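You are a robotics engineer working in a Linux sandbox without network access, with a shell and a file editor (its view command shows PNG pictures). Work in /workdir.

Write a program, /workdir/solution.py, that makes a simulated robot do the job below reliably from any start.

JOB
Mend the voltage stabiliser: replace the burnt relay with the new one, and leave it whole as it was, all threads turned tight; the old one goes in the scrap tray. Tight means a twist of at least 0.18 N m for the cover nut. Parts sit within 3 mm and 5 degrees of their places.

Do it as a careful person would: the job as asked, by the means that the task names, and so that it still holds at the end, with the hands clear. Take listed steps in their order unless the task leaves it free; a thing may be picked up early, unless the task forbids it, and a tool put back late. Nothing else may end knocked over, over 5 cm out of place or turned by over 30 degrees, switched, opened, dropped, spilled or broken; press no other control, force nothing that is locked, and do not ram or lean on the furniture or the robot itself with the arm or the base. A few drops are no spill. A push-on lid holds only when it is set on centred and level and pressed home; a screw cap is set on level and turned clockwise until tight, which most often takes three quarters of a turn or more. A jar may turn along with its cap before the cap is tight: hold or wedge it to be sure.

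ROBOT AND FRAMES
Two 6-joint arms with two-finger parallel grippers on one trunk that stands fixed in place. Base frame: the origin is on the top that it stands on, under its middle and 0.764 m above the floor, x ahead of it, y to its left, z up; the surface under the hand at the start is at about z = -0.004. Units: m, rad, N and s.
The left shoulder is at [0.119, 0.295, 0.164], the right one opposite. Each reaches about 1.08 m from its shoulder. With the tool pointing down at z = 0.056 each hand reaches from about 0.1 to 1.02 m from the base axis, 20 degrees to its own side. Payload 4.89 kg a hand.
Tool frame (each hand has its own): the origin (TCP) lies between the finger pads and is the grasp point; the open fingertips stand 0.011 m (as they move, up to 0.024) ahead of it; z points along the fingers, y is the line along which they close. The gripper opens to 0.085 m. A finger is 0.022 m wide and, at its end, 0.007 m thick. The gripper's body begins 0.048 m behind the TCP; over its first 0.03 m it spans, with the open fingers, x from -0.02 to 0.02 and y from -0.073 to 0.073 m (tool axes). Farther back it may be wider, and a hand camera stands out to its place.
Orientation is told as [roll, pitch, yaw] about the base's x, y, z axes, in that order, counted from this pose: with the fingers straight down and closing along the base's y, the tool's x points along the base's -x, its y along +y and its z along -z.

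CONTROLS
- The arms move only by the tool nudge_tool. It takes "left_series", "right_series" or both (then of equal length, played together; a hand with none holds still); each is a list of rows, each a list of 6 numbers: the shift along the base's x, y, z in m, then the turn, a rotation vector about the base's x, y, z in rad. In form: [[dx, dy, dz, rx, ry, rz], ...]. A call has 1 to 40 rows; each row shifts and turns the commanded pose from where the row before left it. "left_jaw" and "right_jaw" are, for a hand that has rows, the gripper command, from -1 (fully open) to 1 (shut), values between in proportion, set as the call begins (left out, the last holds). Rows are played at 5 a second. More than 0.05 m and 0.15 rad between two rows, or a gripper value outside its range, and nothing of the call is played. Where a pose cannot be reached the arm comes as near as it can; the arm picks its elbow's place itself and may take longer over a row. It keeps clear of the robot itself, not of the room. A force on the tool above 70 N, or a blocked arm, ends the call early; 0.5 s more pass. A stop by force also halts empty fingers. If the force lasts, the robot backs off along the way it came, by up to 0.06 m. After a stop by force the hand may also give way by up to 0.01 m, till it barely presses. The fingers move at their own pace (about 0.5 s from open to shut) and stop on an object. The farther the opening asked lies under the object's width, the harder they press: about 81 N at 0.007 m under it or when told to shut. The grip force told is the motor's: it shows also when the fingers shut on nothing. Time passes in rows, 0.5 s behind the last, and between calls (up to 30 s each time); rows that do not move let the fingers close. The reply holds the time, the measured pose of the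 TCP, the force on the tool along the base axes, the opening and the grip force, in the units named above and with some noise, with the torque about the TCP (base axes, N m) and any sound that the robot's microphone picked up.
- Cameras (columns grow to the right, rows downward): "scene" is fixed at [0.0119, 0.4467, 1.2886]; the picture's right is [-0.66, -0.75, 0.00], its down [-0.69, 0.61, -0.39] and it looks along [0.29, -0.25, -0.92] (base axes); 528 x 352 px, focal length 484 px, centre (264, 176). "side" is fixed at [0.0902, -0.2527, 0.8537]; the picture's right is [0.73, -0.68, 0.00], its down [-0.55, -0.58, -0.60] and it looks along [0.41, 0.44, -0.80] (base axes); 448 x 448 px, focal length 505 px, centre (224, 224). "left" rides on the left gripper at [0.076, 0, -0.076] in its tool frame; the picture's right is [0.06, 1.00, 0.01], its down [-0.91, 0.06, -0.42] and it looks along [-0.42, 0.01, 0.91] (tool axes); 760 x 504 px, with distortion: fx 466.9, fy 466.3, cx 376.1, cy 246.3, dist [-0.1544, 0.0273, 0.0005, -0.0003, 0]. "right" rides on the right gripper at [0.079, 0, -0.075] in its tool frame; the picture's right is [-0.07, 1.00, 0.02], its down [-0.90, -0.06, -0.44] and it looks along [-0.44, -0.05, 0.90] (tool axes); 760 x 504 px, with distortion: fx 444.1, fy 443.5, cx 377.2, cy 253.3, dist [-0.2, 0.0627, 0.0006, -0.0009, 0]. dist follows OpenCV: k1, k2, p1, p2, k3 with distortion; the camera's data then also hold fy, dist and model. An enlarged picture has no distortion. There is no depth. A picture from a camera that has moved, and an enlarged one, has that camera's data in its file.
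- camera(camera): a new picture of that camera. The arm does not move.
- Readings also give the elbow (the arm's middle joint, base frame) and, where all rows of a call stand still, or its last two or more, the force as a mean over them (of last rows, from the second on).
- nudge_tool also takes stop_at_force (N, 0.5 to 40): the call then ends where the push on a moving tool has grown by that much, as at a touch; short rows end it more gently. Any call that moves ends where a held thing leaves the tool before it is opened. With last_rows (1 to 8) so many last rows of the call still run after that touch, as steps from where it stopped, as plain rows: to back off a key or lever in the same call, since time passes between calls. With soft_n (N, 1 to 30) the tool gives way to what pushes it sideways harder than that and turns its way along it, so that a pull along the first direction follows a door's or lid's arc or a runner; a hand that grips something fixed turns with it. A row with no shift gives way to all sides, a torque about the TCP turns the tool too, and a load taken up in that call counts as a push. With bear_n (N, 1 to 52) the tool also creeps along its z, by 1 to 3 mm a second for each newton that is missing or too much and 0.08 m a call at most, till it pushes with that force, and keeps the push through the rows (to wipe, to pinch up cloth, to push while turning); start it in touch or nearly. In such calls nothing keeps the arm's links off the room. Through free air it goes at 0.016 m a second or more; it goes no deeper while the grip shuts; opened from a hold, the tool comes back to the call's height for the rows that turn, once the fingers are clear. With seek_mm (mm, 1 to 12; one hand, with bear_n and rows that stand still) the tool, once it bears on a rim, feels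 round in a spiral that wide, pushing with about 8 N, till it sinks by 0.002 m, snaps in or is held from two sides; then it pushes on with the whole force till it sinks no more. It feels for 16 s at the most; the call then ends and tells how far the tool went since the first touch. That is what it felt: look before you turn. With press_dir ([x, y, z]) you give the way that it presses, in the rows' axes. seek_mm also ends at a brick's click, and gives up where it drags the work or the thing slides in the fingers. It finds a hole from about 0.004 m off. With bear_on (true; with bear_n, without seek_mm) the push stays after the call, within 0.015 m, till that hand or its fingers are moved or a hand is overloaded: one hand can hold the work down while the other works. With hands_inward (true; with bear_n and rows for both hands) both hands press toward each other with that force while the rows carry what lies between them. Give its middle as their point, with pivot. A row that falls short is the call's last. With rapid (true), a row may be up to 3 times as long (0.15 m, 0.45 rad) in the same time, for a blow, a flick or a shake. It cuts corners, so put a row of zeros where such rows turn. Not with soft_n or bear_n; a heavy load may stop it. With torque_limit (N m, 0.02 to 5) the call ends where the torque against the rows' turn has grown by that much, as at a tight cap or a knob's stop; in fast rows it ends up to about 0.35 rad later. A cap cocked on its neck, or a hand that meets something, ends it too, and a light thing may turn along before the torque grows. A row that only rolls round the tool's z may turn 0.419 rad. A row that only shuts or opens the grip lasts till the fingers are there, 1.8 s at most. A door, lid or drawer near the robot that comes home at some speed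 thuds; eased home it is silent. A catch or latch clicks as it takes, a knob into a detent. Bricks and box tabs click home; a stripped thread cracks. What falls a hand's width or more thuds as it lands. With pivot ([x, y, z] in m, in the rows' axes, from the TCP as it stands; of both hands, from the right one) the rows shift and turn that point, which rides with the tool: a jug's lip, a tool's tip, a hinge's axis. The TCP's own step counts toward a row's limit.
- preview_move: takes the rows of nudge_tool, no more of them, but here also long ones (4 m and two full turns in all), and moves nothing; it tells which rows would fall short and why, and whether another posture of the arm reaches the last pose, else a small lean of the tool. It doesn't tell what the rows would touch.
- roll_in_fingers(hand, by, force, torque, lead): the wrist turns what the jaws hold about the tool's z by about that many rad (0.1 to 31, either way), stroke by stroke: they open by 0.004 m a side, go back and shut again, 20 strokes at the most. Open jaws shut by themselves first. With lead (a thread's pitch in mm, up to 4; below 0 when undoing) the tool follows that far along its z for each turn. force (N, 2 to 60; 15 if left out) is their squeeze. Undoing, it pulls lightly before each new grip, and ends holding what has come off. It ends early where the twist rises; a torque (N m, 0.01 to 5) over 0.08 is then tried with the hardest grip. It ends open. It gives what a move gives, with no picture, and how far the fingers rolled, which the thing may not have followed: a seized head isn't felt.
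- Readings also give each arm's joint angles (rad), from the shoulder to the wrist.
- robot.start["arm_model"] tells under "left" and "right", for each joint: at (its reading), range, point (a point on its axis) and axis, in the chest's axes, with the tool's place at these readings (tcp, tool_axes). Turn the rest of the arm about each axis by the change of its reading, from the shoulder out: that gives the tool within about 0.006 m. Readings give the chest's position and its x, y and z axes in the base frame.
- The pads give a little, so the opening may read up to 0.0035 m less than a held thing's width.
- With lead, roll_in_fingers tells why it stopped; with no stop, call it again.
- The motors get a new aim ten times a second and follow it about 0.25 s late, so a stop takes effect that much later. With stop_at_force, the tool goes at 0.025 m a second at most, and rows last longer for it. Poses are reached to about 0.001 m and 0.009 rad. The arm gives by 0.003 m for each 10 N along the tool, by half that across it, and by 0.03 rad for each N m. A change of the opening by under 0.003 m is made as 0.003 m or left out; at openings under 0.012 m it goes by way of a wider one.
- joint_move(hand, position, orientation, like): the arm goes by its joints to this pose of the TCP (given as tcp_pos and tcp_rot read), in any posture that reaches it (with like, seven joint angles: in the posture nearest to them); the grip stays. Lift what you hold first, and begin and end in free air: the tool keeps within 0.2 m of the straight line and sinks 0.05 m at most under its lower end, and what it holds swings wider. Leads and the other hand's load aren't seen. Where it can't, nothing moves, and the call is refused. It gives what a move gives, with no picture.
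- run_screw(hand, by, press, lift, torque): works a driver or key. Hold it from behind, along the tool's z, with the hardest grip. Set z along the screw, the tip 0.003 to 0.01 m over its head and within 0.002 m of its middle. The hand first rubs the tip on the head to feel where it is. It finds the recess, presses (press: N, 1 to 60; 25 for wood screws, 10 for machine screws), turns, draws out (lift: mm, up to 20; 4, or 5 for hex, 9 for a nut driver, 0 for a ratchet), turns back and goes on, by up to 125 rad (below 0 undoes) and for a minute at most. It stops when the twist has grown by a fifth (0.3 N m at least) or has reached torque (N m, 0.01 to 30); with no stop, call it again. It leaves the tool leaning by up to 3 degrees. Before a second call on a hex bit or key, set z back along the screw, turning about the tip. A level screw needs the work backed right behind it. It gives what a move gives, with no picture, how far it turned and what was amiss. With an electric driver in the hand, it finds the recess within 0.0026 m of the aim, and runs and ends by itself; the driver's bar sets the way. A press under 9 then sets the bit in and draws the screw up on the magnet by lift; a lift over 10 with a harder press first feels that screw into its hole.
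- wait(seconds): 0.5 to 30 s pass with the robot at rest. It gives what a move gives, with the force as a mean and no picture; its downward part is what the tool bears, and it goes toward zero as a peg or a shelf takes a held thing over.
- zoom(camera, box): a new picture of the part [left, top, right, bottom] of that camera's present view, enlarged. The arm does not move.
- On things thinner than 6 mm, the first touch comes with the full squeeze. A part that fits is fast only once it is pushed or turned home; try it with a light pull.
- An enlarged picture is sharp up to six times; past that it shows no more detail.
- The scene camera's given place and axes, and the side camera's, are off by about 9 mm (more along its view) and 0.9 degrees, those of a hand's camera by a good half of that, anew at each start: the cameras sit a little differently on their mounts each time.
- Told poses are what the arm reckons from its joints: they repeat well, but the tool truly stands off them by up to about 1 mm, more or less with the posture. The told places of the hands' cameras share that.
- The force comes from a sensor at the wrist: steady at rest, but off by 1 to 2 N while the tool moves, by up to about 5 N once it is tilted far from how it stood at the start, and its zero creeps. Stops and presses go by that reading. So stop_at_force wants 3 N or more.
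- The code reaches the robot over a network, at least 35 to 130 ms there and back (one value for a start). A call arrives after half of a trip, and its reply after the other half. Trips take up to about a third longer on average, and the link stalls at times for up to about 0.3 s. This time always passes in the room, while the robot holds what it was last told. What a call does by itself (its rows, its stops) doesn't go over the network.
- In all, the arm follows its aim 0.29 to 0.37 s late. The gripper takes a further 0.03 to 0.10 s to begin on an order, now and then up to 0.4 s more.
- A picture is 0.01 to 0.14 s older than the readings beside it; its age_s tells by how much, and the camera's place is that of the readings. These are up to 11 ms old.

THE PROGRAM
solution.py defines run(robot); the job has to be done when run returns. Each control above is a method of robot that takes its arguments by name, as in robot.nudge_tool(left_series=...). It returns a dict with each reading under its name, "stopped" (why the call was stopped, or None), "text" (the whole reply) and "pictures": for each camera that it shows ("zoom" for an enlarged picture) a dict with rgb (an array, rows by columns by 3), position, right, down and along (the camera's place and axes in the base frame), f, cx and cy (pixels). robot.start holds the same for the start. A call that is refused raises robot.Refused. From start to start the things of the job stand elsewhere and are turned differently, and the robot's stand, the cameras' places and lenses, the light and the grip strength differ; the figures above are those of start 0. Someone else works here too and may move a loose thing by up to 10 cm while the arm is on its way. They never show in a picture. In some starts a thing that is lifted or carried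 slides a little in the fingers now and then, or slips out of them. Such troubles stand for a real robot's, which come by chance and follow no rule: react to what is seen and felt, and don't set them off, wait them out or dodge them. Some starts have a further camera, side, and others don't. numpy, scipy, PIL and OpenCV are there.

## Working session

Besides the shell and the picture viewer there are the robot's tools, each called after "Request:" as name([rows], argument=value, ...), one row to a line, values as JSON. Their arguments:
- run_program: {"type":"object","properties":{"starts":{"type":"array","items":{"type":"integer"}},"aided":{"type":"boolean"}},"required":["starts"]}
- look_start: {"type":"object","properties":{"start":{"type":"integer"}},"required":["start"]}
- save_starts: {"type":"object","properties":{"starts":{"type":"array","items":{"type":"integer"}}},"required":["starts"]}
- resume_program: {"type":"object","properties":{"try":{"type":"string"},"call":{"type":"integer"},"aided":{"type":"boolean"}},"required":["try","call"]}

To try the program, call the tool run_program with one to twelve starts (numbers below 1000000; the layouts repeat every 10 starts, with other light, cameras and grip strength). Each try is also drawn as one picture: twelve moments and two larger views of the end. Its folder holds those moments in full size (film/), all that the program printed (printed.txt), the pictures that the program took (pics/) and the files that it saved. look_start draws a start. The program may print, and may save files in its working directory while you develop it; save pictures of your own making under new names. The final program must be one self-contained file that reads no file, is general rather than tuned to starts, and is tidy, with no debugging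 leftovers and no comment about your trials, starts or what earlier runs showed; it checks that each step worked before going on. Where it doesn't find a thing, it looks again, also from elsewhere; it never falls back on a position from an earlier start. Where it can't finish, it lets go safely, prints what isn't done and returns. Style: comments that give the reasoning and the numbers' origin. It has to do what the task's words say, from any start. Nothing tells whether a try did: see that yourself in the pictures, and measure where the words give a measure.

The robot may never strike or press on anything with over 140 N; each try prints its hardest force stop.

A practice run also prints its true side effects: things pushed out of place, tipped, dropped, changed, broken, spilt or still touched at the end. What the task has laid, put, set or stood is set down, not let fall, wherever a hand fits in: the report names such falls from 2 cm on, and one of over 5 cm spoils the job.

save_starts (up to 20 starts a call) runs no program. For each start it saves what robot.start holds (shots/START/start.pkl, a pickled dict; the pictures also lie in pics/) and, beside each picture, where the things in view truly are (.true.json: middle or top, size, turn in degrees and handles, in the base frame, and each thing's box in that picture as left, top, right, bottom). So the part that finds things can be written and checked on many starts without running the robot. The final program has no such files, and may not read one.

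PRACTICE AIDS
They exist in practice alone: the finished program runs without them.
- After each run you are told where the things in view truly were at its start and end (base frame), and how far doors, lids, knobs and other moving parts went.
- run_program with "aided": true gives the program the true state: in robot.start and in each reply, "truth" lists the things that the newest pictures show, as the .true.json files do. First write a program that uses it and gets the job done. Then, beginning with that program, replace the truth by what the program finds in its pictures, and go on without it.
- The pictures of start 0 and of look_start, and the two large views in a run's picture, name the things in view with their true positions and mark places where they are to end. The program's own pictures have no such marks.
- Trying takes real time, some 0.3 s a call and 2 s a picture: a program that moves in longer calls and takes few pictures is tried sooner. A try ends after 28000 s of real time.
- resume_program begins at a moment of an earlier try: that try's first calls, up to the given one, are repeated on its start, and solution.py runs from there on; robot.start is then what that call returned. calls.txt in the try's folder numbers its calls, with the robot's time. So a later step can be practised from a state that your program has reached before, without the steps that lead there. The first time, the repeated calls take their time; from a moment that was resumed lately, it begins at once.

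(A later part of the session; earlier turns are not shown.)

```bash
cd /workdir && wc -l dev/*.py && cat dev/p5_room.py
```

```text
    76 dev/aided1.py
   141 dev/aided2.py
   100 dev/aided3.py
    37 dev/aidhead.py
    37 dev/aidhead0.py
    69 dev/base.py
     9 dev/build.py
    31 dev/devtail.py
    18 dev/ed.py
    33 dev/exp2.py
    40 dev/exp4.py
    14 dev/exp5.py
    17 dev/exp6.py
    18 dev/exp7.py
    13 dev/exp8.py
    89 dev/lab.py
    18 dev/layouts.py
    15 dev/mont.py
   260 dev/p1_motion.py
   106 dev/p2_view.py
   153 dev/p3_model.py
   253 dev/p4_fit.py
   164 dev/p5_room.py
   123 dev/p6_eyes.py
   145 dev/p7_hands.py
   405 dev/p8_job.py
   100 dev/plansim.py
    32 dev/trace.py
    10 dev/tz.py
    16 dev/util.py
  2542 total


# ------------------------------------------------- keeping clear of things

def finger_boxes(width):
    """Tip, pad, knuckle and link of each finger: their corners in tool axes."""
    half, tip = width / 2, tip_length(width)
    return [box(*ranges) * (1, side, 1) for side in (1, -1) for ranges in (
        ((-0.011, 0.011), (half, half + 0.008), (tip - 0.02, tip)),
        ((-0.011, 0.011), (half, half + 0.014), (tip - 0.04, tip - 0.018)),
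        ((-0.02, 0.02), (half, half + 0.031), (tip - 0.058, tip - 0.038)),
        ((-0.02, 0.02), (0, max(0.062, half + 0.031)), (-0.1, tip - 0.058)))]


@functools.cache
def hand_shape(millimetres):
    """The hand at this opening. Its round body, the camera and the block opposite have 6 mm to spare."""
    return solid(3, disc(0, 0, 44, (-300, -80), 8), box((0, 110), (-26, 26), (-130, -79)),
                 box((-62, 0), (-22, 22), (-128, -79)), *[1000 * part for part in finger_boxes(millimetres / 1000)])


@functools.cache
def tube(radius, overhang, length):
    return solid(8, disc(0, 0, radius, (-overhang, length + overhang), 8))


def bulk(arm, frame, width):
    """The whole arm as things, from its foot to its hand."""
    (middle, across, _), span = arm.wrist(frame[:3, 3], frame[:3, 2]), arm.span(frame)
    (upper, lower), length = arm.links, np.linalg.norm(span)
    angle = np.arccos(min((upper ** 2 + length ** 2 - lower ** 2) / (2 * upper * length), 1))
    elbow = rot(-angle * across) @ span * upper / length
    joints = [-arm.base[2] * Z, 0 * Z, arm.offsets[0] * across, elbow + arm.offsets[0] * across, elbow + arm.offsets[1] * across,
              span + arm.offsets[1] * across, span + arm.offsets[2] * across, middle - arm.base]
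    sizes = (75, 0), (60, 68), (56, 0), (60, 68), (42, 0), (42, 58), (42, 58)  # radius and overhang of each link, mm
    things = []
    for (start, end), size in zip(itertools.pairwise(joints), sizes):
        axes = rot(unit(np.cross(Z, end - start)) * np.arccos(unit(end - start)[2]))
        things.append(Thing("arm", tube(*size, round(1000 * np.linalg.norm(end - start))), pose(arm.base + start, axes)))
    return things + [Thing("hand", hand_shape(round(1000 * width)), frame)]


# The post between the arms, and a fence just outside their feet: the room's walls may stand that near.
FIXTURES = [Thing("post", solid(8, disc(20, 0, 30, (0, 900), 8), disc(20, 0, 60, (0, 80), 8)), np.eye(4))]
FENCE = np.array([[-0.5, -0.58], [0.85, 0.85]])
MARGIN = 0.02  # from things, on the way; the steps of a way are 0.03 m, so nothing fits in between
SQUEEZE = -0.003  # the last resort near a goal: half of what the shapes have to spare


class Mover:
    """Takes the arms from place to place, clear of each other and of all that has been found."""

    def __init__(self, robot):
        self.robot, self.readings = robot, dict(robot.start)
        self.left, self.right = (Arm(robot, side, self.readings) for side in ("left", "right"))
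        self.table, self.things = 0.0, []

    def besides(self, *these):
        return [thing for thing in self.things if thing not in these]

    def obstacles(self, arm, *spared):
        other = self.left if arm is self.right else self.right
        return self.besides(arm.load, *spared) + FIXTURES + bulk(other, other.pose, other.width)

    def is_clear(self, arm, frame, width, obstacles, margin, floor=0.012, from_itself=0.005):
        """Whether the arm and its load keep the margin from the obstacles, and this height over the table."""
        if not arm.can_take(frame):
            return False
        parts = bulk(arm, frame, width)
        hand = parts[-1:] + ([arm.load.at(frame @ arm.grip)] if arm.load else [])
        moving = hand + parts[2:-1]
        corners = np.concatenate([part.corners for part in moving])
        return (corners[:, 2].min() > self.table + floor
                and ((FENCE[0] < corners[:, :2]) & (corners[:, :2] < FENCE[1])).all()
                and all(part.gap(other) > margin for part in moving for other in obstacles)
                and all(part.gap(link) > from_itself for part in hand for link in parts[:5]))

    def backed_off(self, arm, frame, width, direction, least):
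        """The nearest pose in that direction from which the arm may travel on, or None."""
        obstacles = self.obstacles(arm)
        poses = (shifted(frame, distance * direction) for distance in np.arange(least, 0.3, 0.015))
        return next((frame for frame in poses if self.is_clear(arm, frame, width, obstacles, MARGIN)), None)

    def route(self, arm, stops, width):
        """The straight way, raised only as far as things need it: what slips from the fingers then falls least."""
        straight, lifts = [arm.aim] + arm.way(stops, 0.03), []
        for frame in straight:
            raised = self.backed_off(arm, frame, width, Z, 0)
            if raised is None and lifts:  # however cramped it stands now, the arm may leave
                return None
            lifts.append(0.0 if raised is None else raised[2, 3] - frame[2, 3])
        lifts = ndimage.grey_closing(ndimage.maximum_filter(lifts, 3), 5)
        way = [shifted(frame, lift * Z) for frame, lift in zip(straight, lifts)] + stops[-1:]
        # Higher isn't always clearer, as under the other arm; so the smoothed way is checked once more.
        obstacles = self.obstacles(arm)
        clear = (self.is_clear(arm, frame, width, obstacles, MARGIN / 2) for frame in arm.way(way, 0.03))
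        return way if any(clear) and all(clear) else None  # all that follow the first clear pose

    def detours(self, arm, goal, width):
        """Stops on the way to try: none, then round what can't be passed over, as the post or the other arm."""
        yield []
        blocked = [frame for frame in arm.way([goal], 0.03) if self.backed_off(arm, frame, width, Z, 0) is None]
        for frame, distance, n in itertools.product(blocked[len(blocked) // 2:][:1], (0.04, 0.08, 0.14), range(8)):
            stop = shifted(frame, distance * rot(n * np.pi / 4 * Z) @ X)
            if self.is_clear(arm, stop, width, self.obstacles(arm), MARGIN):
                yield [stop]
        yield [HOME[arm.side]]

    def travel(self, arm, goal, width=None, then=()):
        """Goes to the goal, if a clear way leads there and the arm can go on to the poses then."""
        width = arm.width if width is None else width
        if not self.is_clear(arm, goal, width, self.obstacles(arm), MARGIN):
            return False
        for stops in self.detours(arm, goal, width):
            way = self.route(arm, [*stops, goal], width)
            if way and arm.reaches([*way[:-1:1 + len(way) // 8], goal, *then]):
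                if abs(width - arm.width) > 0.002:
                    arm.go(way[0])
                    arm.set_width(width)
                arm.go(*way)
                if np.linalg.norm((arm.pose - goal)[:3, 3]) > 0.008:
                    raise Trouble(f"the {arm.side} hand fell short of its goal")
                return True
        return False

    def entrance(self, arm, goal, width, spared, margin, floor):
        """The nearest pose over the goal that the arm may travel to, if it has room all the way down; or None."""
        for height in np.arange(0, 0.3, 0.015):
            frame = shifted(goal, height * way_out(goal))
            # The robot halts a hand that comes within 16 mm of its own shoulder.
            if not self.is_clear(arm, frame, width, self.obstacles(arm, *spared), margin, floor, 0.005 + 1.4 * margin):
                return None
            if height > 0.025 and self.is_clear(arm, frame, width, self.obstacles(arm), MARGIN):
                return frame
        return None

    def approach(self, arm, goals, width, spared, margins=(0.012, 0.002, SQUEEZE), floor=0.001):
        """Takes the hand to just over the first of the goals that has room and can be reached; returns that goal.
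        The width of the fingers' opening may be given as a function of the goal."""
        opening = width if callable(width) else lambda _: width
        for margin, choice in zip(margins, itertools.tee(goals, len(margins))):
            entrances = ((goal, self.entrance(arm, goal, opening(goal), spared, margin, floor)) for goal in choice)
            for goal, over in itertools.islice((pair for pair in entrances if pair[1] is not None), 12):
                if self.travel(arm, over, opening(goal), then=[goal]):
                    return goal
        raise Trouble(f"the {arm.side} hand has no room to get there")

    def park(self, arm):
        if np.linalg.norm(arm.aim - HOME[arm.side]) > 0.05 and not self.travel(arm, HOME[arm.side]):
            raise Trouble(f"the {arm.side} arm has no way out")

    def withdraw(self, arm, direction=None):
        """Backs the hand out of close quarters by the shorter way, slowly enough for the robot's own force stop."""
        ways = [direction] if direction is not None else [way_out(arm.aim)] + ([] if arm.load else [-arm.aim[:3, 2]])
        exits = [frame for way in ways if (frame := self.backed_off(arm, arm.aim, arm.width, way, 0.03)) is not None]
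        arm.go(min(exits, key=lambda frame: np.linalg.norm(frame - arm.aim), default=shifted(arm.aim, 0.03 * ways[0])), step=0.01)


HOME = {"left": hand_pose((0.45, 0.58, 0.36), 0), "right": hand_pose((0.36, -0.2, 0.36), np.pi / 2)}


def way_out(frame):
    """As straight up as the fingers can go while something lies between them."""
    return unit(Z - frame[2, 1] * frame[:3, 1])
```

```bash
cd /workdir && cat tmp/ps_0.txt | tail -20; ps aux | grep plansim | head; nproc
```

```text
145 take_nut_off cpu 15 rows 553 the left arm has no way out.    at free_hands > park
153 take_nut_off cpu 13 rows 565 the left arm has no way out.    at free_hands > park
155 take_nut_off cpu 12 rows 394 the left arm has no way out.    at free_hands > park
156 scrap_old_relay cpu 26 rows 3307 the right hand has no room to get there.    at scrap_old_relay > pull_old_relay > approach
165 take_nut_off cpu 22 rows 385 the left arm has no way out.    at free_hands > park
171 take_nut_off cpu 10 rows 564 the left arm has no way out.    at free_hands > park
173 take_nut_off cpu 12 rows 398 the left arm has no way out.    at free_hands > park
175 put_nut_on cpu 23 rows 2000 the left arm has no way out.    at free_hands > park
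185 take_nut_off cpu 11 rows 397 the left arm has no way out.    at free_hands > park
195 take_nut_off cpu 10 rows 399 the left arm has no way out.    at free_hands > park
199 take_nut_off cpu 12 rows 555 the left arm has no way out.    at free_hands > park
215 put_nut_on cpu 21 rows 2012 the left arm has no way out.    at free_hands > park
225 take_nut_off cpu 9 rows 531 the left arm has no way out.    at free_hands > park
226 take_nut_off cpu 9 rows 554 the left arm has no way out.    at free_hands > park
233 take_nut_off cpu 13 rows 540 the left arm has no way out.    at free_hands > park
235 take_nut_off cpu 11 rows 389 the left arm has no way out.    at free_hands > park
239 take_nut_off cpu 9 rows 562 the left arm has no way out.    at free_hands > park
245 put_nut_on cpu 24 rows 2178 the left arm has no way out.    at free_hands > park
255 put_nut_on cpu 22 rows 2002 the left arm has no way out.    at free_hands > park
failed 30 of 200 cpu [13.36 15.69 26.33] rows [2207.5 2291.9 3307. ] pics [ 57.  57. 111.]
agent     6834  0.0  0.0   4320  2640 ?        S    03:47   0:00 grep plansim
2
```

```bash
cd /workdir && cat dev/p1_motion.py dev/p2_view.py
```

```text
import contextlib
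import functools
import itertools

import cv2
import numpy as np
from scipy import ndimage
from scipy.optimize import least_squares
from scipy.spatial import ConvexHull
from scipy.spatial.distance import cdist
from scipy.spatial.transform import Rotation

X, Y, Z = np.eye(3)
OPEN = 0.085


class Trouble(Exception):
    """A step did not work; it may work when it is begun afresh."""


# ---------------------------------------------------------------- geometry
# A pose is a 4 x 4 matrix, in the base frame unless its name says otherwise.

def rot(vector):
    return Rotation.from_rotvec(vector).as_matrix()


def turn_between(a, b):
    """The rotation vector, in base axes, that turns pose a into pose b."""
    return Rotation.from_matrix(b[:3, :3] @ a[:3, :3].T).as_rotvec()


def pose(place=(0, 0, 0), axes=np.eye(3)):
    result = np.eye(4)
    result[:3, :3], result[:3, 3] = axes, place
    return result


def inv(frame):
    return pose(-frame[:3, :3].T @ frame[:3, 3], frame[:3, :3].T)


def apply(frame, points):
    return np.asarray(points, float) @ frame[:3, :3].T + frame[:3, 3]


def shifted(frame, shift):
    return pose(frame[:3, 3] + shift, frame[:3, :3])


def at_height(frame, z):
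    return shifted(frame, (z - frame[2, 3]) * Z)


def level(x, y, z, yaw):
    return pose((x, y, z), rot(yaw * Z))


def heading(vector):
    return np.arctan2(vector[1], vector[0])


def tilt(frame):
    return np.arccos(np.clip(frame[2, 2], -1, 1))


def unit(vectors):
    return vectors / (np.linalg.norm(vectors, axis=-1, keepdims=True) + 1e-12)


def hand_pose(place, yaw, lean=0.0):
    """Fingers down, camera looking toward yaw; lean > 0 tips the hand to the camera's side."""
    return pose(place, rot(yaw * Z) @ rot(-lean * Y) @ np.diag([-1.0, 1.0, -1.0]))


def tip_length(width):
    """How far the fingertips stand ahead of the TCP: their links swing on an arc."""
    return np.interp(width, [0.025, 0.033, 0.045, 0.06, 0.085], [0.024, 0.0235, 0.0218, 0.0189, 0.011])


# -------------------------------------------------------------------- arms

class Arm:
    """One arm: moves it through poses and keeps track of the pose last commanded.

    Rows shift the commanded pose, which the joints miss by up to 1 mm. Steering from single
    readings would add that miss a second time, so the command is tracked and only drawn toward
    the running mean of the readings.
    """

    def __init__(self, robot, side, readings):
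        self.robot, self.side, self.readings = robot, side, readings
        model = robot.start["arm_model"][side]
        joints = np.array(model["point"]) + robot.start["chest position"]
        tcp = np.array(model["tcp"]) + robot.start["chest position"]
        across = np.array(model["axis"][1])
        self.base = joints[0]
        self.offsets = (joints[[1, 4, 5]] - self.base) @ across
        self.links = [np.linalg.norm(np.cross(joints[b] - joints[a], across)) for a, b in ((1, 3), (3, 4))]
        self.last_link = abs((tcp - joints[5]) @ model["axis"][5])
        self.hand_length = abs((tcp - joints[5]) @ model["axis"][6])
        self.aim, self.samples = self.pose, 1
        self.load = self.grip = None  # the thing that it carries, and that thing's pose in tool axes
        self.push = 0.0  # the force reading at which it holds something down

    def read(self, name):
        return np.array(self.readings[f"{self.side}_{name}"])

    @property
    def pose(self):
        axes = Rotation.from_euler("xyz", self.read("tcp_rot")).as_matrix()
        return pose(self.read("tcp_pos"), axes @ np.diag([-1.0, 1.0, -1.0]))

    @property
    def width(self):
        return float(self.read("gripper_width"))

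    @property
    def holding(self):
        """The motor's force also shows on shut, empty fingers; nothing here is under 8 mm."""
        return self.read("finger_force") > 8 and self.width > 0.008

    def wrist(self, place, pointing):
        """Middle of the wrist, normal of the arm's plane and direction of the last link."""
        middle = place - self.hand_length * pointing
        reach = (middle - self.base)[:2]
        bearing = heading(reach) - np.arcsin(np.clip(self.offsets[2] / np.linalg.norm(reach), -1, 1))
        across = rot(bearing * Z) @ Y
        return middle, across, unit(np.cross(pointing, across))

    def roll(self, frame):
        """The last joint's angle about the tool's z; its stops are at +-3.05 rad."""
        link = self.wrist(frame[:3, 3], frame[:3, 2])[2]
        return np.arctan2(link @ frame[:3, 1], -link @ frame[:3, 0])

    def span(self, frame):
        """From the shoulder to the end of the forearm, within the arm's plane."""
        middle, across, link = self.wrist(frame[:3, 3], frame[:3, 2])
        return middle - self.last_link * link - self.offsets[2] * across - self.base

    def can_take(self, frame):
        """Whether the joints allow this pose. The elbow stops at a span of 0.155 m; pressing takes 0.01 m more."""
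        middle = self.wrist(frame[:3, 3], frame[:3, 2])[0]
        return (np.linalg.norm((middle - self.base)[:2]) > abs(self.offsets[2]) + 0.03 and abs(self.roll(frame)) < 2.92
                and 0.165 < np.linalg.norm(self.span(frame)) < sum(self.links) - 0.02)

    def rolled(self, place, pointing, roll):
        link = self.wrist(place, pointing)[2]
        return pose(place, np.column_stack([-link, np.cross(link, pointing), pointing]) @ rot(roll * Z))

    def between(self, start, end, step=0.04, turn=0.13):
        """Poses on the straight way. The last joint turns evenly, so it never meets its stop."""
        rolls = self.roll(start), self.roll(end)

        def poses(count):
            mixes = [(start * (1 - t) + end * t, rolls[0] * (1 - t) + rolls[1] * t)
                     for t in np.linspace(0, 1, count + 1)]
            return [self.rolled(mix[:3, 3], unit(mix[:3, 2]), roll) for mix, roll in mixes]

        fastest = 6 * max(np.linalg.norm(turn_between(a, b)) for a, b in itertools.pairwise(poses(6)))
        length = np.linalg.norm(end[:3, 3] - start[:3, 3])
        return poses(max(1, int(np.ceil(max(length / step, fastest / turn) - 1e-6))))[1:]

    def resync(self):
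        self.aim, self.samples = self.pose, 1

    def rows(self, poses):
        return [np.r_[b[:3, 3] - a[:3, 3], turn_between(a, b)].round(6).tolist()
                for a, b in itertools.pairwise([self.aim] + poses)]

    def play(self, poses, width=None, **options):
        """One call of nudge_tool through the given poses. Tells why it stopped early, if it did."""
        options[f"{self.side}_series"] = self.rows(poses)
        if width is not None:
            options[f"{self.side}_jaw"] = float(np.clip(1 - 2 * width / OPEN, -1, 1))
        try:
            self.readings.update(self.robot.nudge_tool(**options))
        except self.robot.Refused as refusal:
            raise Trouble(f"a move was refused: {refusal}") from refusal
        stopped = self.readings["stopped"]
        miss = self.pose[:3, 3] - poses[-1][:3, 3]
        free = np.linalg.norm(self.read("force")) < 3
        if stopped or "bear_n" in options or (free and np.linalg.norm(miss) > 0.004):
            self.resync()
        elif free:
            self.samples = min(self.samples + 1, 5)
            twist = turn_between(poses[-1], self.pose) / self.samples
            self.aim = pose(poses[-1][:3, 3] + miss / self.samples, rot(twist) @ poses[-1][:3, :3])
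        else:
            self.aim = poses[-1]
        if self.load:
            self.load.frame = self.pose @ self.grip
            if not self.holding:
                raise Trouble(f"the {self.load.name} slipped out of the fingers")
        return stopped

    def way(self, targets, step, turn=0.13):
        return [frame for start, end in itertools.pairwise([self.aim, *targets])
                for frame in self.between(start, end, step, turn)]

    def go(self, *targets, step=0.035):
        """Moves without a guard. Still rows at the end steady the picture and the force."""
        poses = self.way(targets, step)
        while poses:
            rows = poses[:38]
            stopped = self.play(rows + rows[-1:] * 2)
            # Fingers that cease to press on something are reported as having lost it; any other stop is trouble.
            if stopped and "left the tool" not in stopped:
                raise Trouble(stopped)
            poses = poses[np.argmin([np.linalg.norm(row - self.aim) for row in rows]) if stopped else len(rows):]

    def feel(self, target, force=4, step=0.002):
        """Moves gently toward the target, until it touches something; tells whether it did."""
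        poses = self.way([target], step)
        return any(self.play(poses[first:first + 40], stop_at_force=force) for first in range(0, len(poses), 40))

    def lower(self, goal, early=0.005, late=0.008):
        """Sinks to a touch that is due within these distances of the goal; tells how far above the goal it came."""
        if not self.feel(shifted(goal, early * Z), force=6, step=0.005) and not self.feel(shifted(goal, -late * Z)):
            raise Trouble("there was nothing where a touch was due")
        return self.pose[2, 3] - goal[2, 3]

    def press(self, goal, force):
        """Leans straight down on what lies at the goal, and stays so."""
        self.go(self.aim)
        self.push = self.read("force")[2] + force
        if abs(self.lower(goal)) > 0.005:
            raise Trouble("the hand that was to hold the box came down on something else")
        self.keep_pressing()

    def keep_pressing(self):
        """Builds the push up; any stop of either hand lets it off again. The arm is the spring:
        it gives 0.15 mm a newton in any direction and as much again along the tool."""
        give = 0.00015 * (Z + self.aim[2, 2] * self.aim[:3, 2])
        for attempt in range(5):
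            missing = self.push - self.read("force")[2]
            if missing < 4:
                return
            if attempt == 0:
                self.resync()
            self.go(shifted(self.aim, -min(missing, 20) * give), step=0.002)
        raise Trouble("the box gave way under the hand that was to hold it")

    def seek(self):
        """Lets what bears on a rim feel round for its opening."""
        if not self.play([self.aim] * 3, bear_n=8, seek_mm=4):
            self.aim = shifted(self.pose, -0.0024 * Z)  # without a stop, the command stays 8 N deep
            self.go(self.pose)

    def set_width(self, width):
        """Three still rows cover the gripper's delay of up to 0.5 s."""
        if abs(width - self.width) > 0.002:
            self.play([self.aim] * 3, width)

    def reaches(self, targets):
        rows = self.rows(self.way(targets, 0.15, 0.5))
        try:
            return "every row is in reach" in self.robot.preview_move(**{f"{self.side}_series": rows})["text"]
        except self.robot.Refused:
            return False


# ---------------------------------------------------------------- pictures

class View:
    """A picture without lens distortion, with the place that it was taken from."""

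    def __init__(self, picture, correction, fingers=()):
        self.told = pose(picture["position"], Rotation.from_matrix(
            np.column_stack([picture["right"], picture["down"], picture["along"]])).as_matrix())
        self.correction = correction  # shared by all views of a camera; calibration fills it in
        rgb = np.ascontiguousarray(picture["rgb"], np.uint8)
        self.f, self.centre = float(picture["f"]), np.array([picture["cx"], picture["cy"]], float)
        self.valid = np.ones(rgb.shape[:2], np.uint8)
        if "dist" in picture:
            lens = np.array([[self.f, 0, self.centre[0]], [0, picture["fy"], self.centre[1]], [0, 0, 1]])
            self.centre += (50, 20)  # undoing a barrel distortion widens the picture
            ideal = np.array([[self.f, 0, self.centre[0]], [0, self.f, self.centre[1]], [0, 0, 1]])
            maps = cv2.initUndistortRectifyMap(lens, np.array(picture["dist"], float), None, ideal,
                                               (rgb.shape[1] + 100, rgb.shape[0] + 40), cv2.CV_32FC1)
            rgb = cv2.remap(rgb, *maps, cv2.INTER_CUBIC, borderMode=cv2.BORDER_REPLICATE)
            self.valid = cv2.remap(self.valid, *maps, cv2.INTER_NEAREST)
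        self.rgb, self.layers = rgb, {}
        for corners in fingers:
            outline = cv2.convexHull(self.project(corners).astype(np.int32))
            cv2.fillConvexPoly(self.valid, outline, 0)
        self.valid = cv2.erode(self.valid, np.ones((7, 7), np.uint8), borderValue=0)

    @property
    def frame(self):
        return self.told @ self.correction

    @property
    def place(self):
        return self.frame[:3, 3]

    def project(self, points):
        local = apply(inv(self.frame), points)
        return self.centre + self.f * local[..., :2] / np.maximum(local[..., 2:], 0.01)

    def rays(self, pixels):
        flat = (pixels - self.centre) / self.f
        return unit(np.column_stack([flat, np.ones(len(flat))]) @ self.frame[:3, :3].T)

    def on_level(self, pixels, z):
        rays = self.rays(pixels)
        return self.place + rays * (z - self.place[2]) / rays[:, 2:]

    def blurred(self, halvings):
        """The picture at 1 / 2 ** halvings of its size. The offset keeps the grain in black parts from counting."""
        if halvings not in self.layers:
            self.layers[halvings] = (cv2.pyrDown(self.blurred(halvings - 1)) if halvings else
                                     cv2.GaussianBlur(self.rgb.astype(np.float32) + 12, (0, 0), 0.6))
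        return self.layers[halvings]

    def features(self):
        """SIFT points. Dividing by the local brightness brings out the table's speckle in shadows too."""
        grey = self.rgb.mean(axis=2, dtype=np.float32) + 10
        even = np.clip(128 + 250 * np.log(grey / cv2.GaussianBlur(grey, (0, 0), 12)), 0, 255)
        points, codes = cv2.SIFT_create(2500, contrastThreshold=0.02).detectAndCompute(even.astype(np.uint8), self.valid)
        return np.array([point.pt for point in points]).reshape(-1, 2) - 0.25, codes


def matches(first, second):
    """Pixels in two views that show the same spots."""
    (pixels_a, codes_a), (pixels_b, codes_b) = first.features, second.features
    pairs = [(best.queryIdx, best.trainIdx) for best, rival in cv2.BFMatcher().knnMatch(codes_a, codes_b, k=2)
             if best.distance < 0.75 * rival.distance]
    a, b = np.array(pairs, int).reshape(-1, 2).T
    return pixels_a[a], pixels_b[b]


def triangulate(first, pixels_a, second, pixels_b):
    """Where pairs of rays come nearest to each other, and how near."""
    a, b, base = first.rays(pixels_a), second.rays(pixels_b), second.place - first.place
    cos = np.sum(a * b, axis=1)
    near_a = first.place + a * ((a @ base - cos * (b @ base)) / (1 - cos ** 2 + 1e-9))[:, None]
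    near_b = second.place + b * ((cos * (a @ base) - b @ base) / (1 - cos ** 2 + 1e-9))[:, None]
    return (near_a + near_b) / 2, np.linalg.norm(near_a - near_b, axis=1)


def calibrate(views, table, shift_too=True):
    """Corrects the camera's place on the hand till all views agree on the table's speckles; returns its height."""
    found = []
    for first, second in itertools.combinations(views, 2):
        a, b = matches(first, second)
        near = np.linalg.norm(first.on_level(a, table) - second.on_level(b, table), axis=1) < 0.04
        found.append((first, a[near], second, b[near]))
    if sum(len(a) >= 10 for _, a, _, _ in found) < 5:
        raise Trouble("too few pictures of the table matched each other")
    correction = views[0].correction

    def misses(guess):
        correction[:] = pose(guess[:3] * shift_too, rot(guess[3:6]))
        return np.concatenate([(first.on_level(a, guess[6]) - second.on_level(b, guess[6]))[:, :2].ravel()
                               for first, a, second, b in found])

    guess = np.r_[np.zeros(6), table]
    for width in (0.004, 0.001, 0.0004):
        guess = least_squares(misses, guess, loss="cauchy", f_scale=width, x_scale=0.01).x
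    print("   calibration", (guess * 1000).round(1), np.mean(np.abs(misses(guess)) < 0.0006).round(2), [len(f[1]) for f in found])  # DEV
    if np.mean(np.abs(misses(guess)) < 0.0006) < 0.4:
        correction[:] = np.eye(4)
        raise Trouble("the pictures of the table disagreed")
    return guess[6]
```

```bash
cd /workdir && cat dev/p6_eyes.py dev/p7_hands.py
```

```text
# ----------------------------------------------------------- finding things

TABLE_AREA = np.array([[0.1, -0.45], [0.72, 0.56]])  # what the survey sees and the arms reach
SURE = 0.45  # share of a shape's edges that must be there; true fits reach 0.55 to 0.85
# Changes to a stance of the camera that has no room or no view, the least first: distance, turn and lean.
DODGES = sorted(itertools.product((1, 1.3, 1.7, 2.2), np.arange(-3, 3, 0.5), (0, -0.35, 0.3, 0.55)),
                key=lambda dodge: np.abs(dodge) @ (4, 1, 2))


class Finder(Mover):
    """Finds things with the right hand's camera."""

    def __init__(self, robot):
        super().__init__(robot)
        self.correction, self.mount = np.eye(4), None

    def snapshot(self):
        arm = self.right
        picture = self.robot.camera(camera="right")["pictures"]["right"]
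        view = View(picture, self.correction, [apply(arm.pose, part) for part in finger_boxes(arm.width)])
        self.mount = inv(arm.pose) @ view.frame
        return view

    def survey(self, backward=False):
        """Seven overlapping pictures of the whole table, from above all that stands on it."""
        ends, yaw = ((-0.22, 0.26), -np.pi / 2) if backward else ((0.2, -0.34), np.pi / 2)
        views = [self.snapshot() for y in np.linspace(*ends, 7)
                 if self.travel(self.right, hand_pose((0.42, y, 0.38), yaw), OPEN)]
        if len(views) < 4:
            raise Trouble("the table couldn't be looked over")
        return views

    def look_from(self, point, distance, yaw, lean, screens, views):
        """A new view with the point a little above its middle, clear of the fingers; None if there is no such view."""
        frame = hand_pose(point, yaw, lean)
        camera = frame @ self.mount
        eye = point - distance * unit(camera[:3, 2] - 0.12 * camera[:3, 1])
        if (any(np.linalg.norm(eye - view.place) < 0.06 for view in views)
                or any(thing.shape.hides(thing.local([point]), thing.local(eye))[0] for thing in screens)):
            return None
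        return self.snapshot() if self.travel(self.right, shifted(frame, eye - camera[:3, 3]), OPEN) else None

    def look_at(self, point, stances, spared=()):
        """Pictures from about these stances: distance, turn from the arm's own side, and lean."""
        outward = heading(point - self.right.base) + 0.25
        screens = [thing for thing in self.obstacles(self.right, *spared)
                   if thing.shape.radius > 0.05 and thing.distance([point])[0] > 0]
        views = []
        for distance, turn, lean in stances[::1 if self.right.roll(self.right.aim) > 0 else -1]:
            tries = (self.look_from(point, distance * farther, outward + turn + more_turn, lean + more_lean, screens, views)
                     for farther, more_turn, more_lean in DODGES)
            views += itertools.islice(filter(None, tries), 1)
        if len(views) < 2:
            raise Trouble("the camera couldn't get a view")
        return views

    def look_round(self, thing, distance=None):
        distance = distance or 0.15 + 0.6 * thing.shape.radius
        return self.look_at(thing.mark, [(distance, turn, 0.1) for turn in (-1.9, 0, 1.9)], [thing])

    def calibrate_at(self, spot, survey):
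        """The camera sits some 5 mm and 0.5 degrees off its told place, and the fits allow only 0.6 mm."""
        stances = (0.19, -2.3, -0.1), (0.22, -1.3, 0.1), (0.18, -0.4, -0.35), (0.26, 0.5, -0.3), (0.18, 1.1, 0.15), (0.2, 2.2, 0.1)
        self.table = calibrate(survey[::2] + self.look_at(spot, stances), self.table)

    def searched(self, thing, views, area):
        others = self.besides(thing)
        found = [search(thing, views, area, self.table, freedom, others) for freedom in (SLIDING, FREE)]
        return max(found, key=lambda guess: guess.evidence)

    def refit(self, thing, views):
        """Takes over the thing's pose from these pictures, if it is plainly at or near its last place."""
        others = self.besides(thing)
        found = settled(best_fit([thing], views, FREE, others), views, self.table, others)
        print("   refit", thing.name, "%.2f %.0f" % (found.share, found.evidence), check(found))  # DEV
        # A faint outline, as of the dark relay in the tray, will do just where it was expected.
        if found.evidence > 5 and (found.share > SURE or np.abs(found.corners - thing.corners).max() < 0.004):
            thing.frame = found.frame
            return True
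        return False

    def locate(self, thing):
        """Looks where the thing was; if it has gone, round that place, then over the whole table from both ends."""
        last_seen = thing.at(thing.frame)
        nearby = np.clip(thing.mark[:2] + [[-0.15], [0.15]], *TABLE_AREA)
        views = self.look_round(thing)
        for widen in (lambda: (views, nearby), lambda: (self.look_round(last_seen, 0.33), nearby),
                      lambda: (self.survey(), TABLE_AREA), lambda: (self.survey(backward=True), TABLE_AREA), None):
            if self.refit(thing, views):
                return views
            if widen:
                guess = self.searched(thing, *widen())
                print("   searched", thing.name, "%.2f %.0f" % (guess.share, guess.evidence), check(guess))  # DEV
                if guess.evidence > 0:
                    thing.frame = guess.frame
                    views = self.look_round(thing)
        thing.frame = last_seen.frame
        raise Trouble(f"the {thing.name} wasn't found")

    def glance(self, thing):
        """A last look from just above: someone may have moved the thing while the arm was on its way."""
        found = fit(thing, [self.snapshot()], SLIDING, self.besides(thing))
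        print("   glance", thing.name, "%.2f %.0f" % (found.share, found.evidence), check(found))  # DEV
        if found.evidence < -2 or np.linalg.norm(found.mark - thing.mark) > 0.003:
            raise Trouble(f"the {thing.name} is no longer where it was")

    def check_grip(self):
        """What is carried may slide between the pads. One picture shows that only across its line of sight."""
        arm, view = self.right, self.snapshot()
        across = unit(np.cross(arm.load.mark - view.place, arm.pose[:3, 1]))
        found = fit(arm.load, [view], np.array([[*across, 0, 0, 0, 0]]))
        print("   grip", arm.load.name, "%.2f %.0f moved %.1f" % (found.share, found.evidence, 1000 * (found.mark - arm.load.mark) @ across), "was", check(arm.load))  # DEV
        if found.share < SURE / 2 or np.linalg.norm(found.mark - arm.load.mark) > 0.002:  # the fingers hide much
            raise Trouble(f"the {arm.load.name} slid in the fingers")

    def find_tray(self, views, area, others):
        outline, likeness = rough_search(Thing("tray", TRAY_OUTLINE), views, area, self.table, SLIDING, others)[0]
        print("   tray %.2f" % likeness, check(outline))  # DEV
        if likeness < 0.4:
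            raise Trouble("the scrap tray wasn't found")
        return outline.frame


# -------------------------------------------------- picking up, setting down

STEEPEST = np.radians(59)  # leaning farther, the hand's body would meet the table
# Grips about the closing line: square to a face, or slanting so that a quarter turn in the air is possible.
SLANTS = np.radians([face + slant for face in (0, 90, 180, 270) for slant in (0, 20, -20, 35, -35, 45)])
SPARE = 0.018  # the fingers open this much wider than what they take
PARKING_AREA = np.array([[0.2, -0.34], [0.65, 0.47]])


def lean_of(hand):
    return np.pi - tilt(hand)


def gripped_range(thing, hand):
    """Where the thing begins and ends along the closing line. The cover is taken by its handle."""
    places = apply(inv(hand), thing.world(COVER.first_part) if thing.shape is COVER else thing.corners)[:, 1]
    return places.min(), places.max()


def width_across(thing, hand):
    return np.ptp(gripped_range(thing, hand))


def lowest_tip(hand, width):
    return apply(hand, np.concatenate(finger_boxes(width)))[:, 2].min()


def grasp_of(thing, closing, slant, end_on=False):
    """The hand's pose round the thing. Without slant it comes from the thing's own top; end on, it closes on that."""
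    hand = pose(thing.mark, thing.frame[:3, :3] @ rot(end_on * np.pi / 2 * X)) @ hand_pose((0, 0, 0), closing, slant)
    width = width_across(thing, hand)
    hand = hand @ pose((0, np.mean(gripped_range(thing, hand)), thing.shape.depth - tip_length(width)))
    # Slanting fingertips grip a little higher, to stay off what the thing lies on.
    too_low = thing.corners[:, 2].min() + 0.001 - lowest_tip(hand, width)
    return shifted(hand, np.clip(too_low, 0, 0.003) * way_out(hand))


def top_grasps(thing):
    """The grasps for fitting a part. Across its width, the relay shows the camera its contacts, and so any slide."""
    return [grasp_of(thing, closing, 0) for closing in (thing.shape.closings if thing.shape is NUT else (0, np.pi))]


def ups(thing, hand):
    """The directions that may point up when the thing is set down from this grasp, the most upright first.
    The hand's body and camera must stay off the table."""
    body = apply(hand, [corner for corner in hand_shape(0).corners if corner[2] < 0])
    axes = sorted([*thing.frame[:3, :3].T, *-thing.frame[:3, :3].T], key=lambda up: up @ hand[:3, 2])
    slanting = [up for up in axes[1:] if -up @ hand[:3, 2] > np.cos(STEEPEST) and min(body @ up) > min(thing.corners @ up)]
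    return sorted(axes[:1] + slanting, key=lambda up: -round(up @ thing.frame[:3, 2]))


def pressing(point, yaw, lean, width):
    """The leaning hand's pose with the lowest edge of its fingertips at the point."""
    return hand_pose(point, yaw, lean) @ pose((-0.011, 0, -tip_length(width)))


class Handler(Finder):
    """Picks things up and sets them down."""

    def __init__(self, robot):
        super().__init__(robot)
        self.clutter = np.zeros((0, 3))

    def grip(self, arm, thing, grasps):
        """Shuts the fingers on the thing, by the first grasp that has room; returns the thing's pose in the hand."""
        grasp = self.approach(arm, grasps, lambda grasp: width_across(thing, grasp) + SPARE, [thing])
        if arm is self.right:
            self.glance(thing)
        if arm.feel(grasp, force=6, step=0.005):
            raise Trouble(f"the fingers met something on the way to the {thing.name}")
        arm.set_width(0)
        # The pads give, so the opening reads up to 3.5 mm short.
        if not -0.0045 < arm.width - width_across(thing, grasp) < 0.002:
            raise Trouble(f"the fingers didn't get the {thing.name}")
        # Shutting squares and centres the thing; along the pads it stays where the hand really came to.
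        miss = apply(inv(arm.pose), thing.mark) - apply(inv(grasp), thing.mark)
        return shifted(inv(grasp) @ thing.frame, miss * (1, 0, 1))

    def take(self, arm, thing, grasps):
        arm.grip, arm.load = self.grip(arm, thing, grasps), thing
        # The hollow cover must leave along its walls, even if it lies askew.
        self.withdraw(arm, thing.frame[:3, 2] if thing.shape is COVER else None)

    def any_grasps(self, arm, thing, to_right_it):
        """All grasps, the easiest first; or those first that bring the thing nearest to standing upright."""
        def effort(grasp):
            up = ups(thing, grasp)[0]
            righting = 2 * up @ grasp[:3, 2] - 10 * up @ thing.frame[:3, 2]
            return lean_of(grasp) ** 2 + 0.01 * arm.roll(grasp) ** 2 + to_right_it * righting

        # What has rolled against a wall leaves room for the fingers only at its ends.
        lines = [(closing, False) for closing in thing.shape.closings] + [(0, True), (np.pi, True)]
        grasps = top_grasps(thing) if thing.shape is COVER else [
            grasp_of(thing, closing, slant, end_on) for closing, end_on in lines for slant in SLANTS]
        grasps = sorted((grasp for grasp in grasps if lean_of(grasp) < STEEPEST), key=effort)
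        if not grasps:
            raise Trouble(f"the {thing.name} lies so that it can't be gripped")
        return grasps

    def release(self, arm):
        arm.load = None
        arm.set_width(arm.width + SPARE)
        self.withdraw(arm)

    def standings(self, arm, spots, height, turns=12):
        """Poses of the load at these spots, nearest first. A little chance keeps a bad choice from recurring."""
        thing = arm.load
        choices = sorted(itertools.product(spots, np.linspace(-np.pi, np.pi, turns, endpoint=False)), key=lambda choice:
                         np.linalg.norm(choice[0][:2] - thing.mark[:2]) + 0.02 * (abs(choice[1]) + RANDOM.random()))
        for up in ups(thing, arm.pose):
            about_mark = pose(-thing.mark) @ righted(thing, up)
            # Slanting fingers may reach a few millimetres lower than a flat nut does.
            z = height - min(thing.at(about_mark).corners[:, 2].min(), lowest_tip(about_mark @ inv(arm.grip), arm.width))
            yield from (level(*spot[:2], z, yaw) @ about_mark for spot, yaw in choices)

    def set_down(self, arm, frames, margins):
        goal = self.approach(arm, (frame @ inv(arm.grip) for frame in frames), arm.width, (), margins, floor=-0.001)
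        if arm.lower(goal, late=0.012) > 0.022:  # what has slid in the fingers touches early, but not that early
            raise Trouble(f"the {arm.load.name} came down on something")
        self.release(arm)

    def bare_spots(self, avoided, room):
        xs, ys = (np.arange(low, high, 0.02) for low, high in PARKING_AREA.T)
        spots = np.array(list(itertools.product(xs, ys, [self.table + 0.01])))
        spots = spots[np.min([thing.distance(spots) for thing in avoided], axis=0) > room]
        return spots[cdist(spots, self.clutter).min(axis=1, initial=1) > 0.04]

    def is_handy(self, arm, thing, margin):
        """Whether there is room for the grasp that the thing needs next, and for lifting it."""
        grasps = top_grasps(thing) if tilt(thing.frame) < 0.1 else self.any_grasps(arm, thing, arm is self.right)[:2]
        return any(self.is_clear(arm, shifted(grasp, 0.1 * Z), OPEN, FIXTURES, margin)
                   and self.entrance(arm, grasp, width_across(thing, grasp) + SPARE, [thing], margin, floor=-0.1) is not None
                   for grasp in grasps)

    def put_on_table(self, arm, avoided):
        """Sets the load down at the nearest bare spot that leaves room to take it up again; ample room, if it can."""
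        def has_room(thing, room):
            return (all(thing.gap(other) > room for other in avoided)
                    and thing.distance(self.clutter).min(initial=1) > 0.005 and self.is_handy(arm, thing, room / 2))

        spots = self.bare_spots(avoided, 0.05)
        self.set_down(arm, (frame for room in (0.045, 0.02) for frame in self.standings(arm, spots, self.table)
                            if has_room(arm.load.at(frame), room)), [0.012])
```

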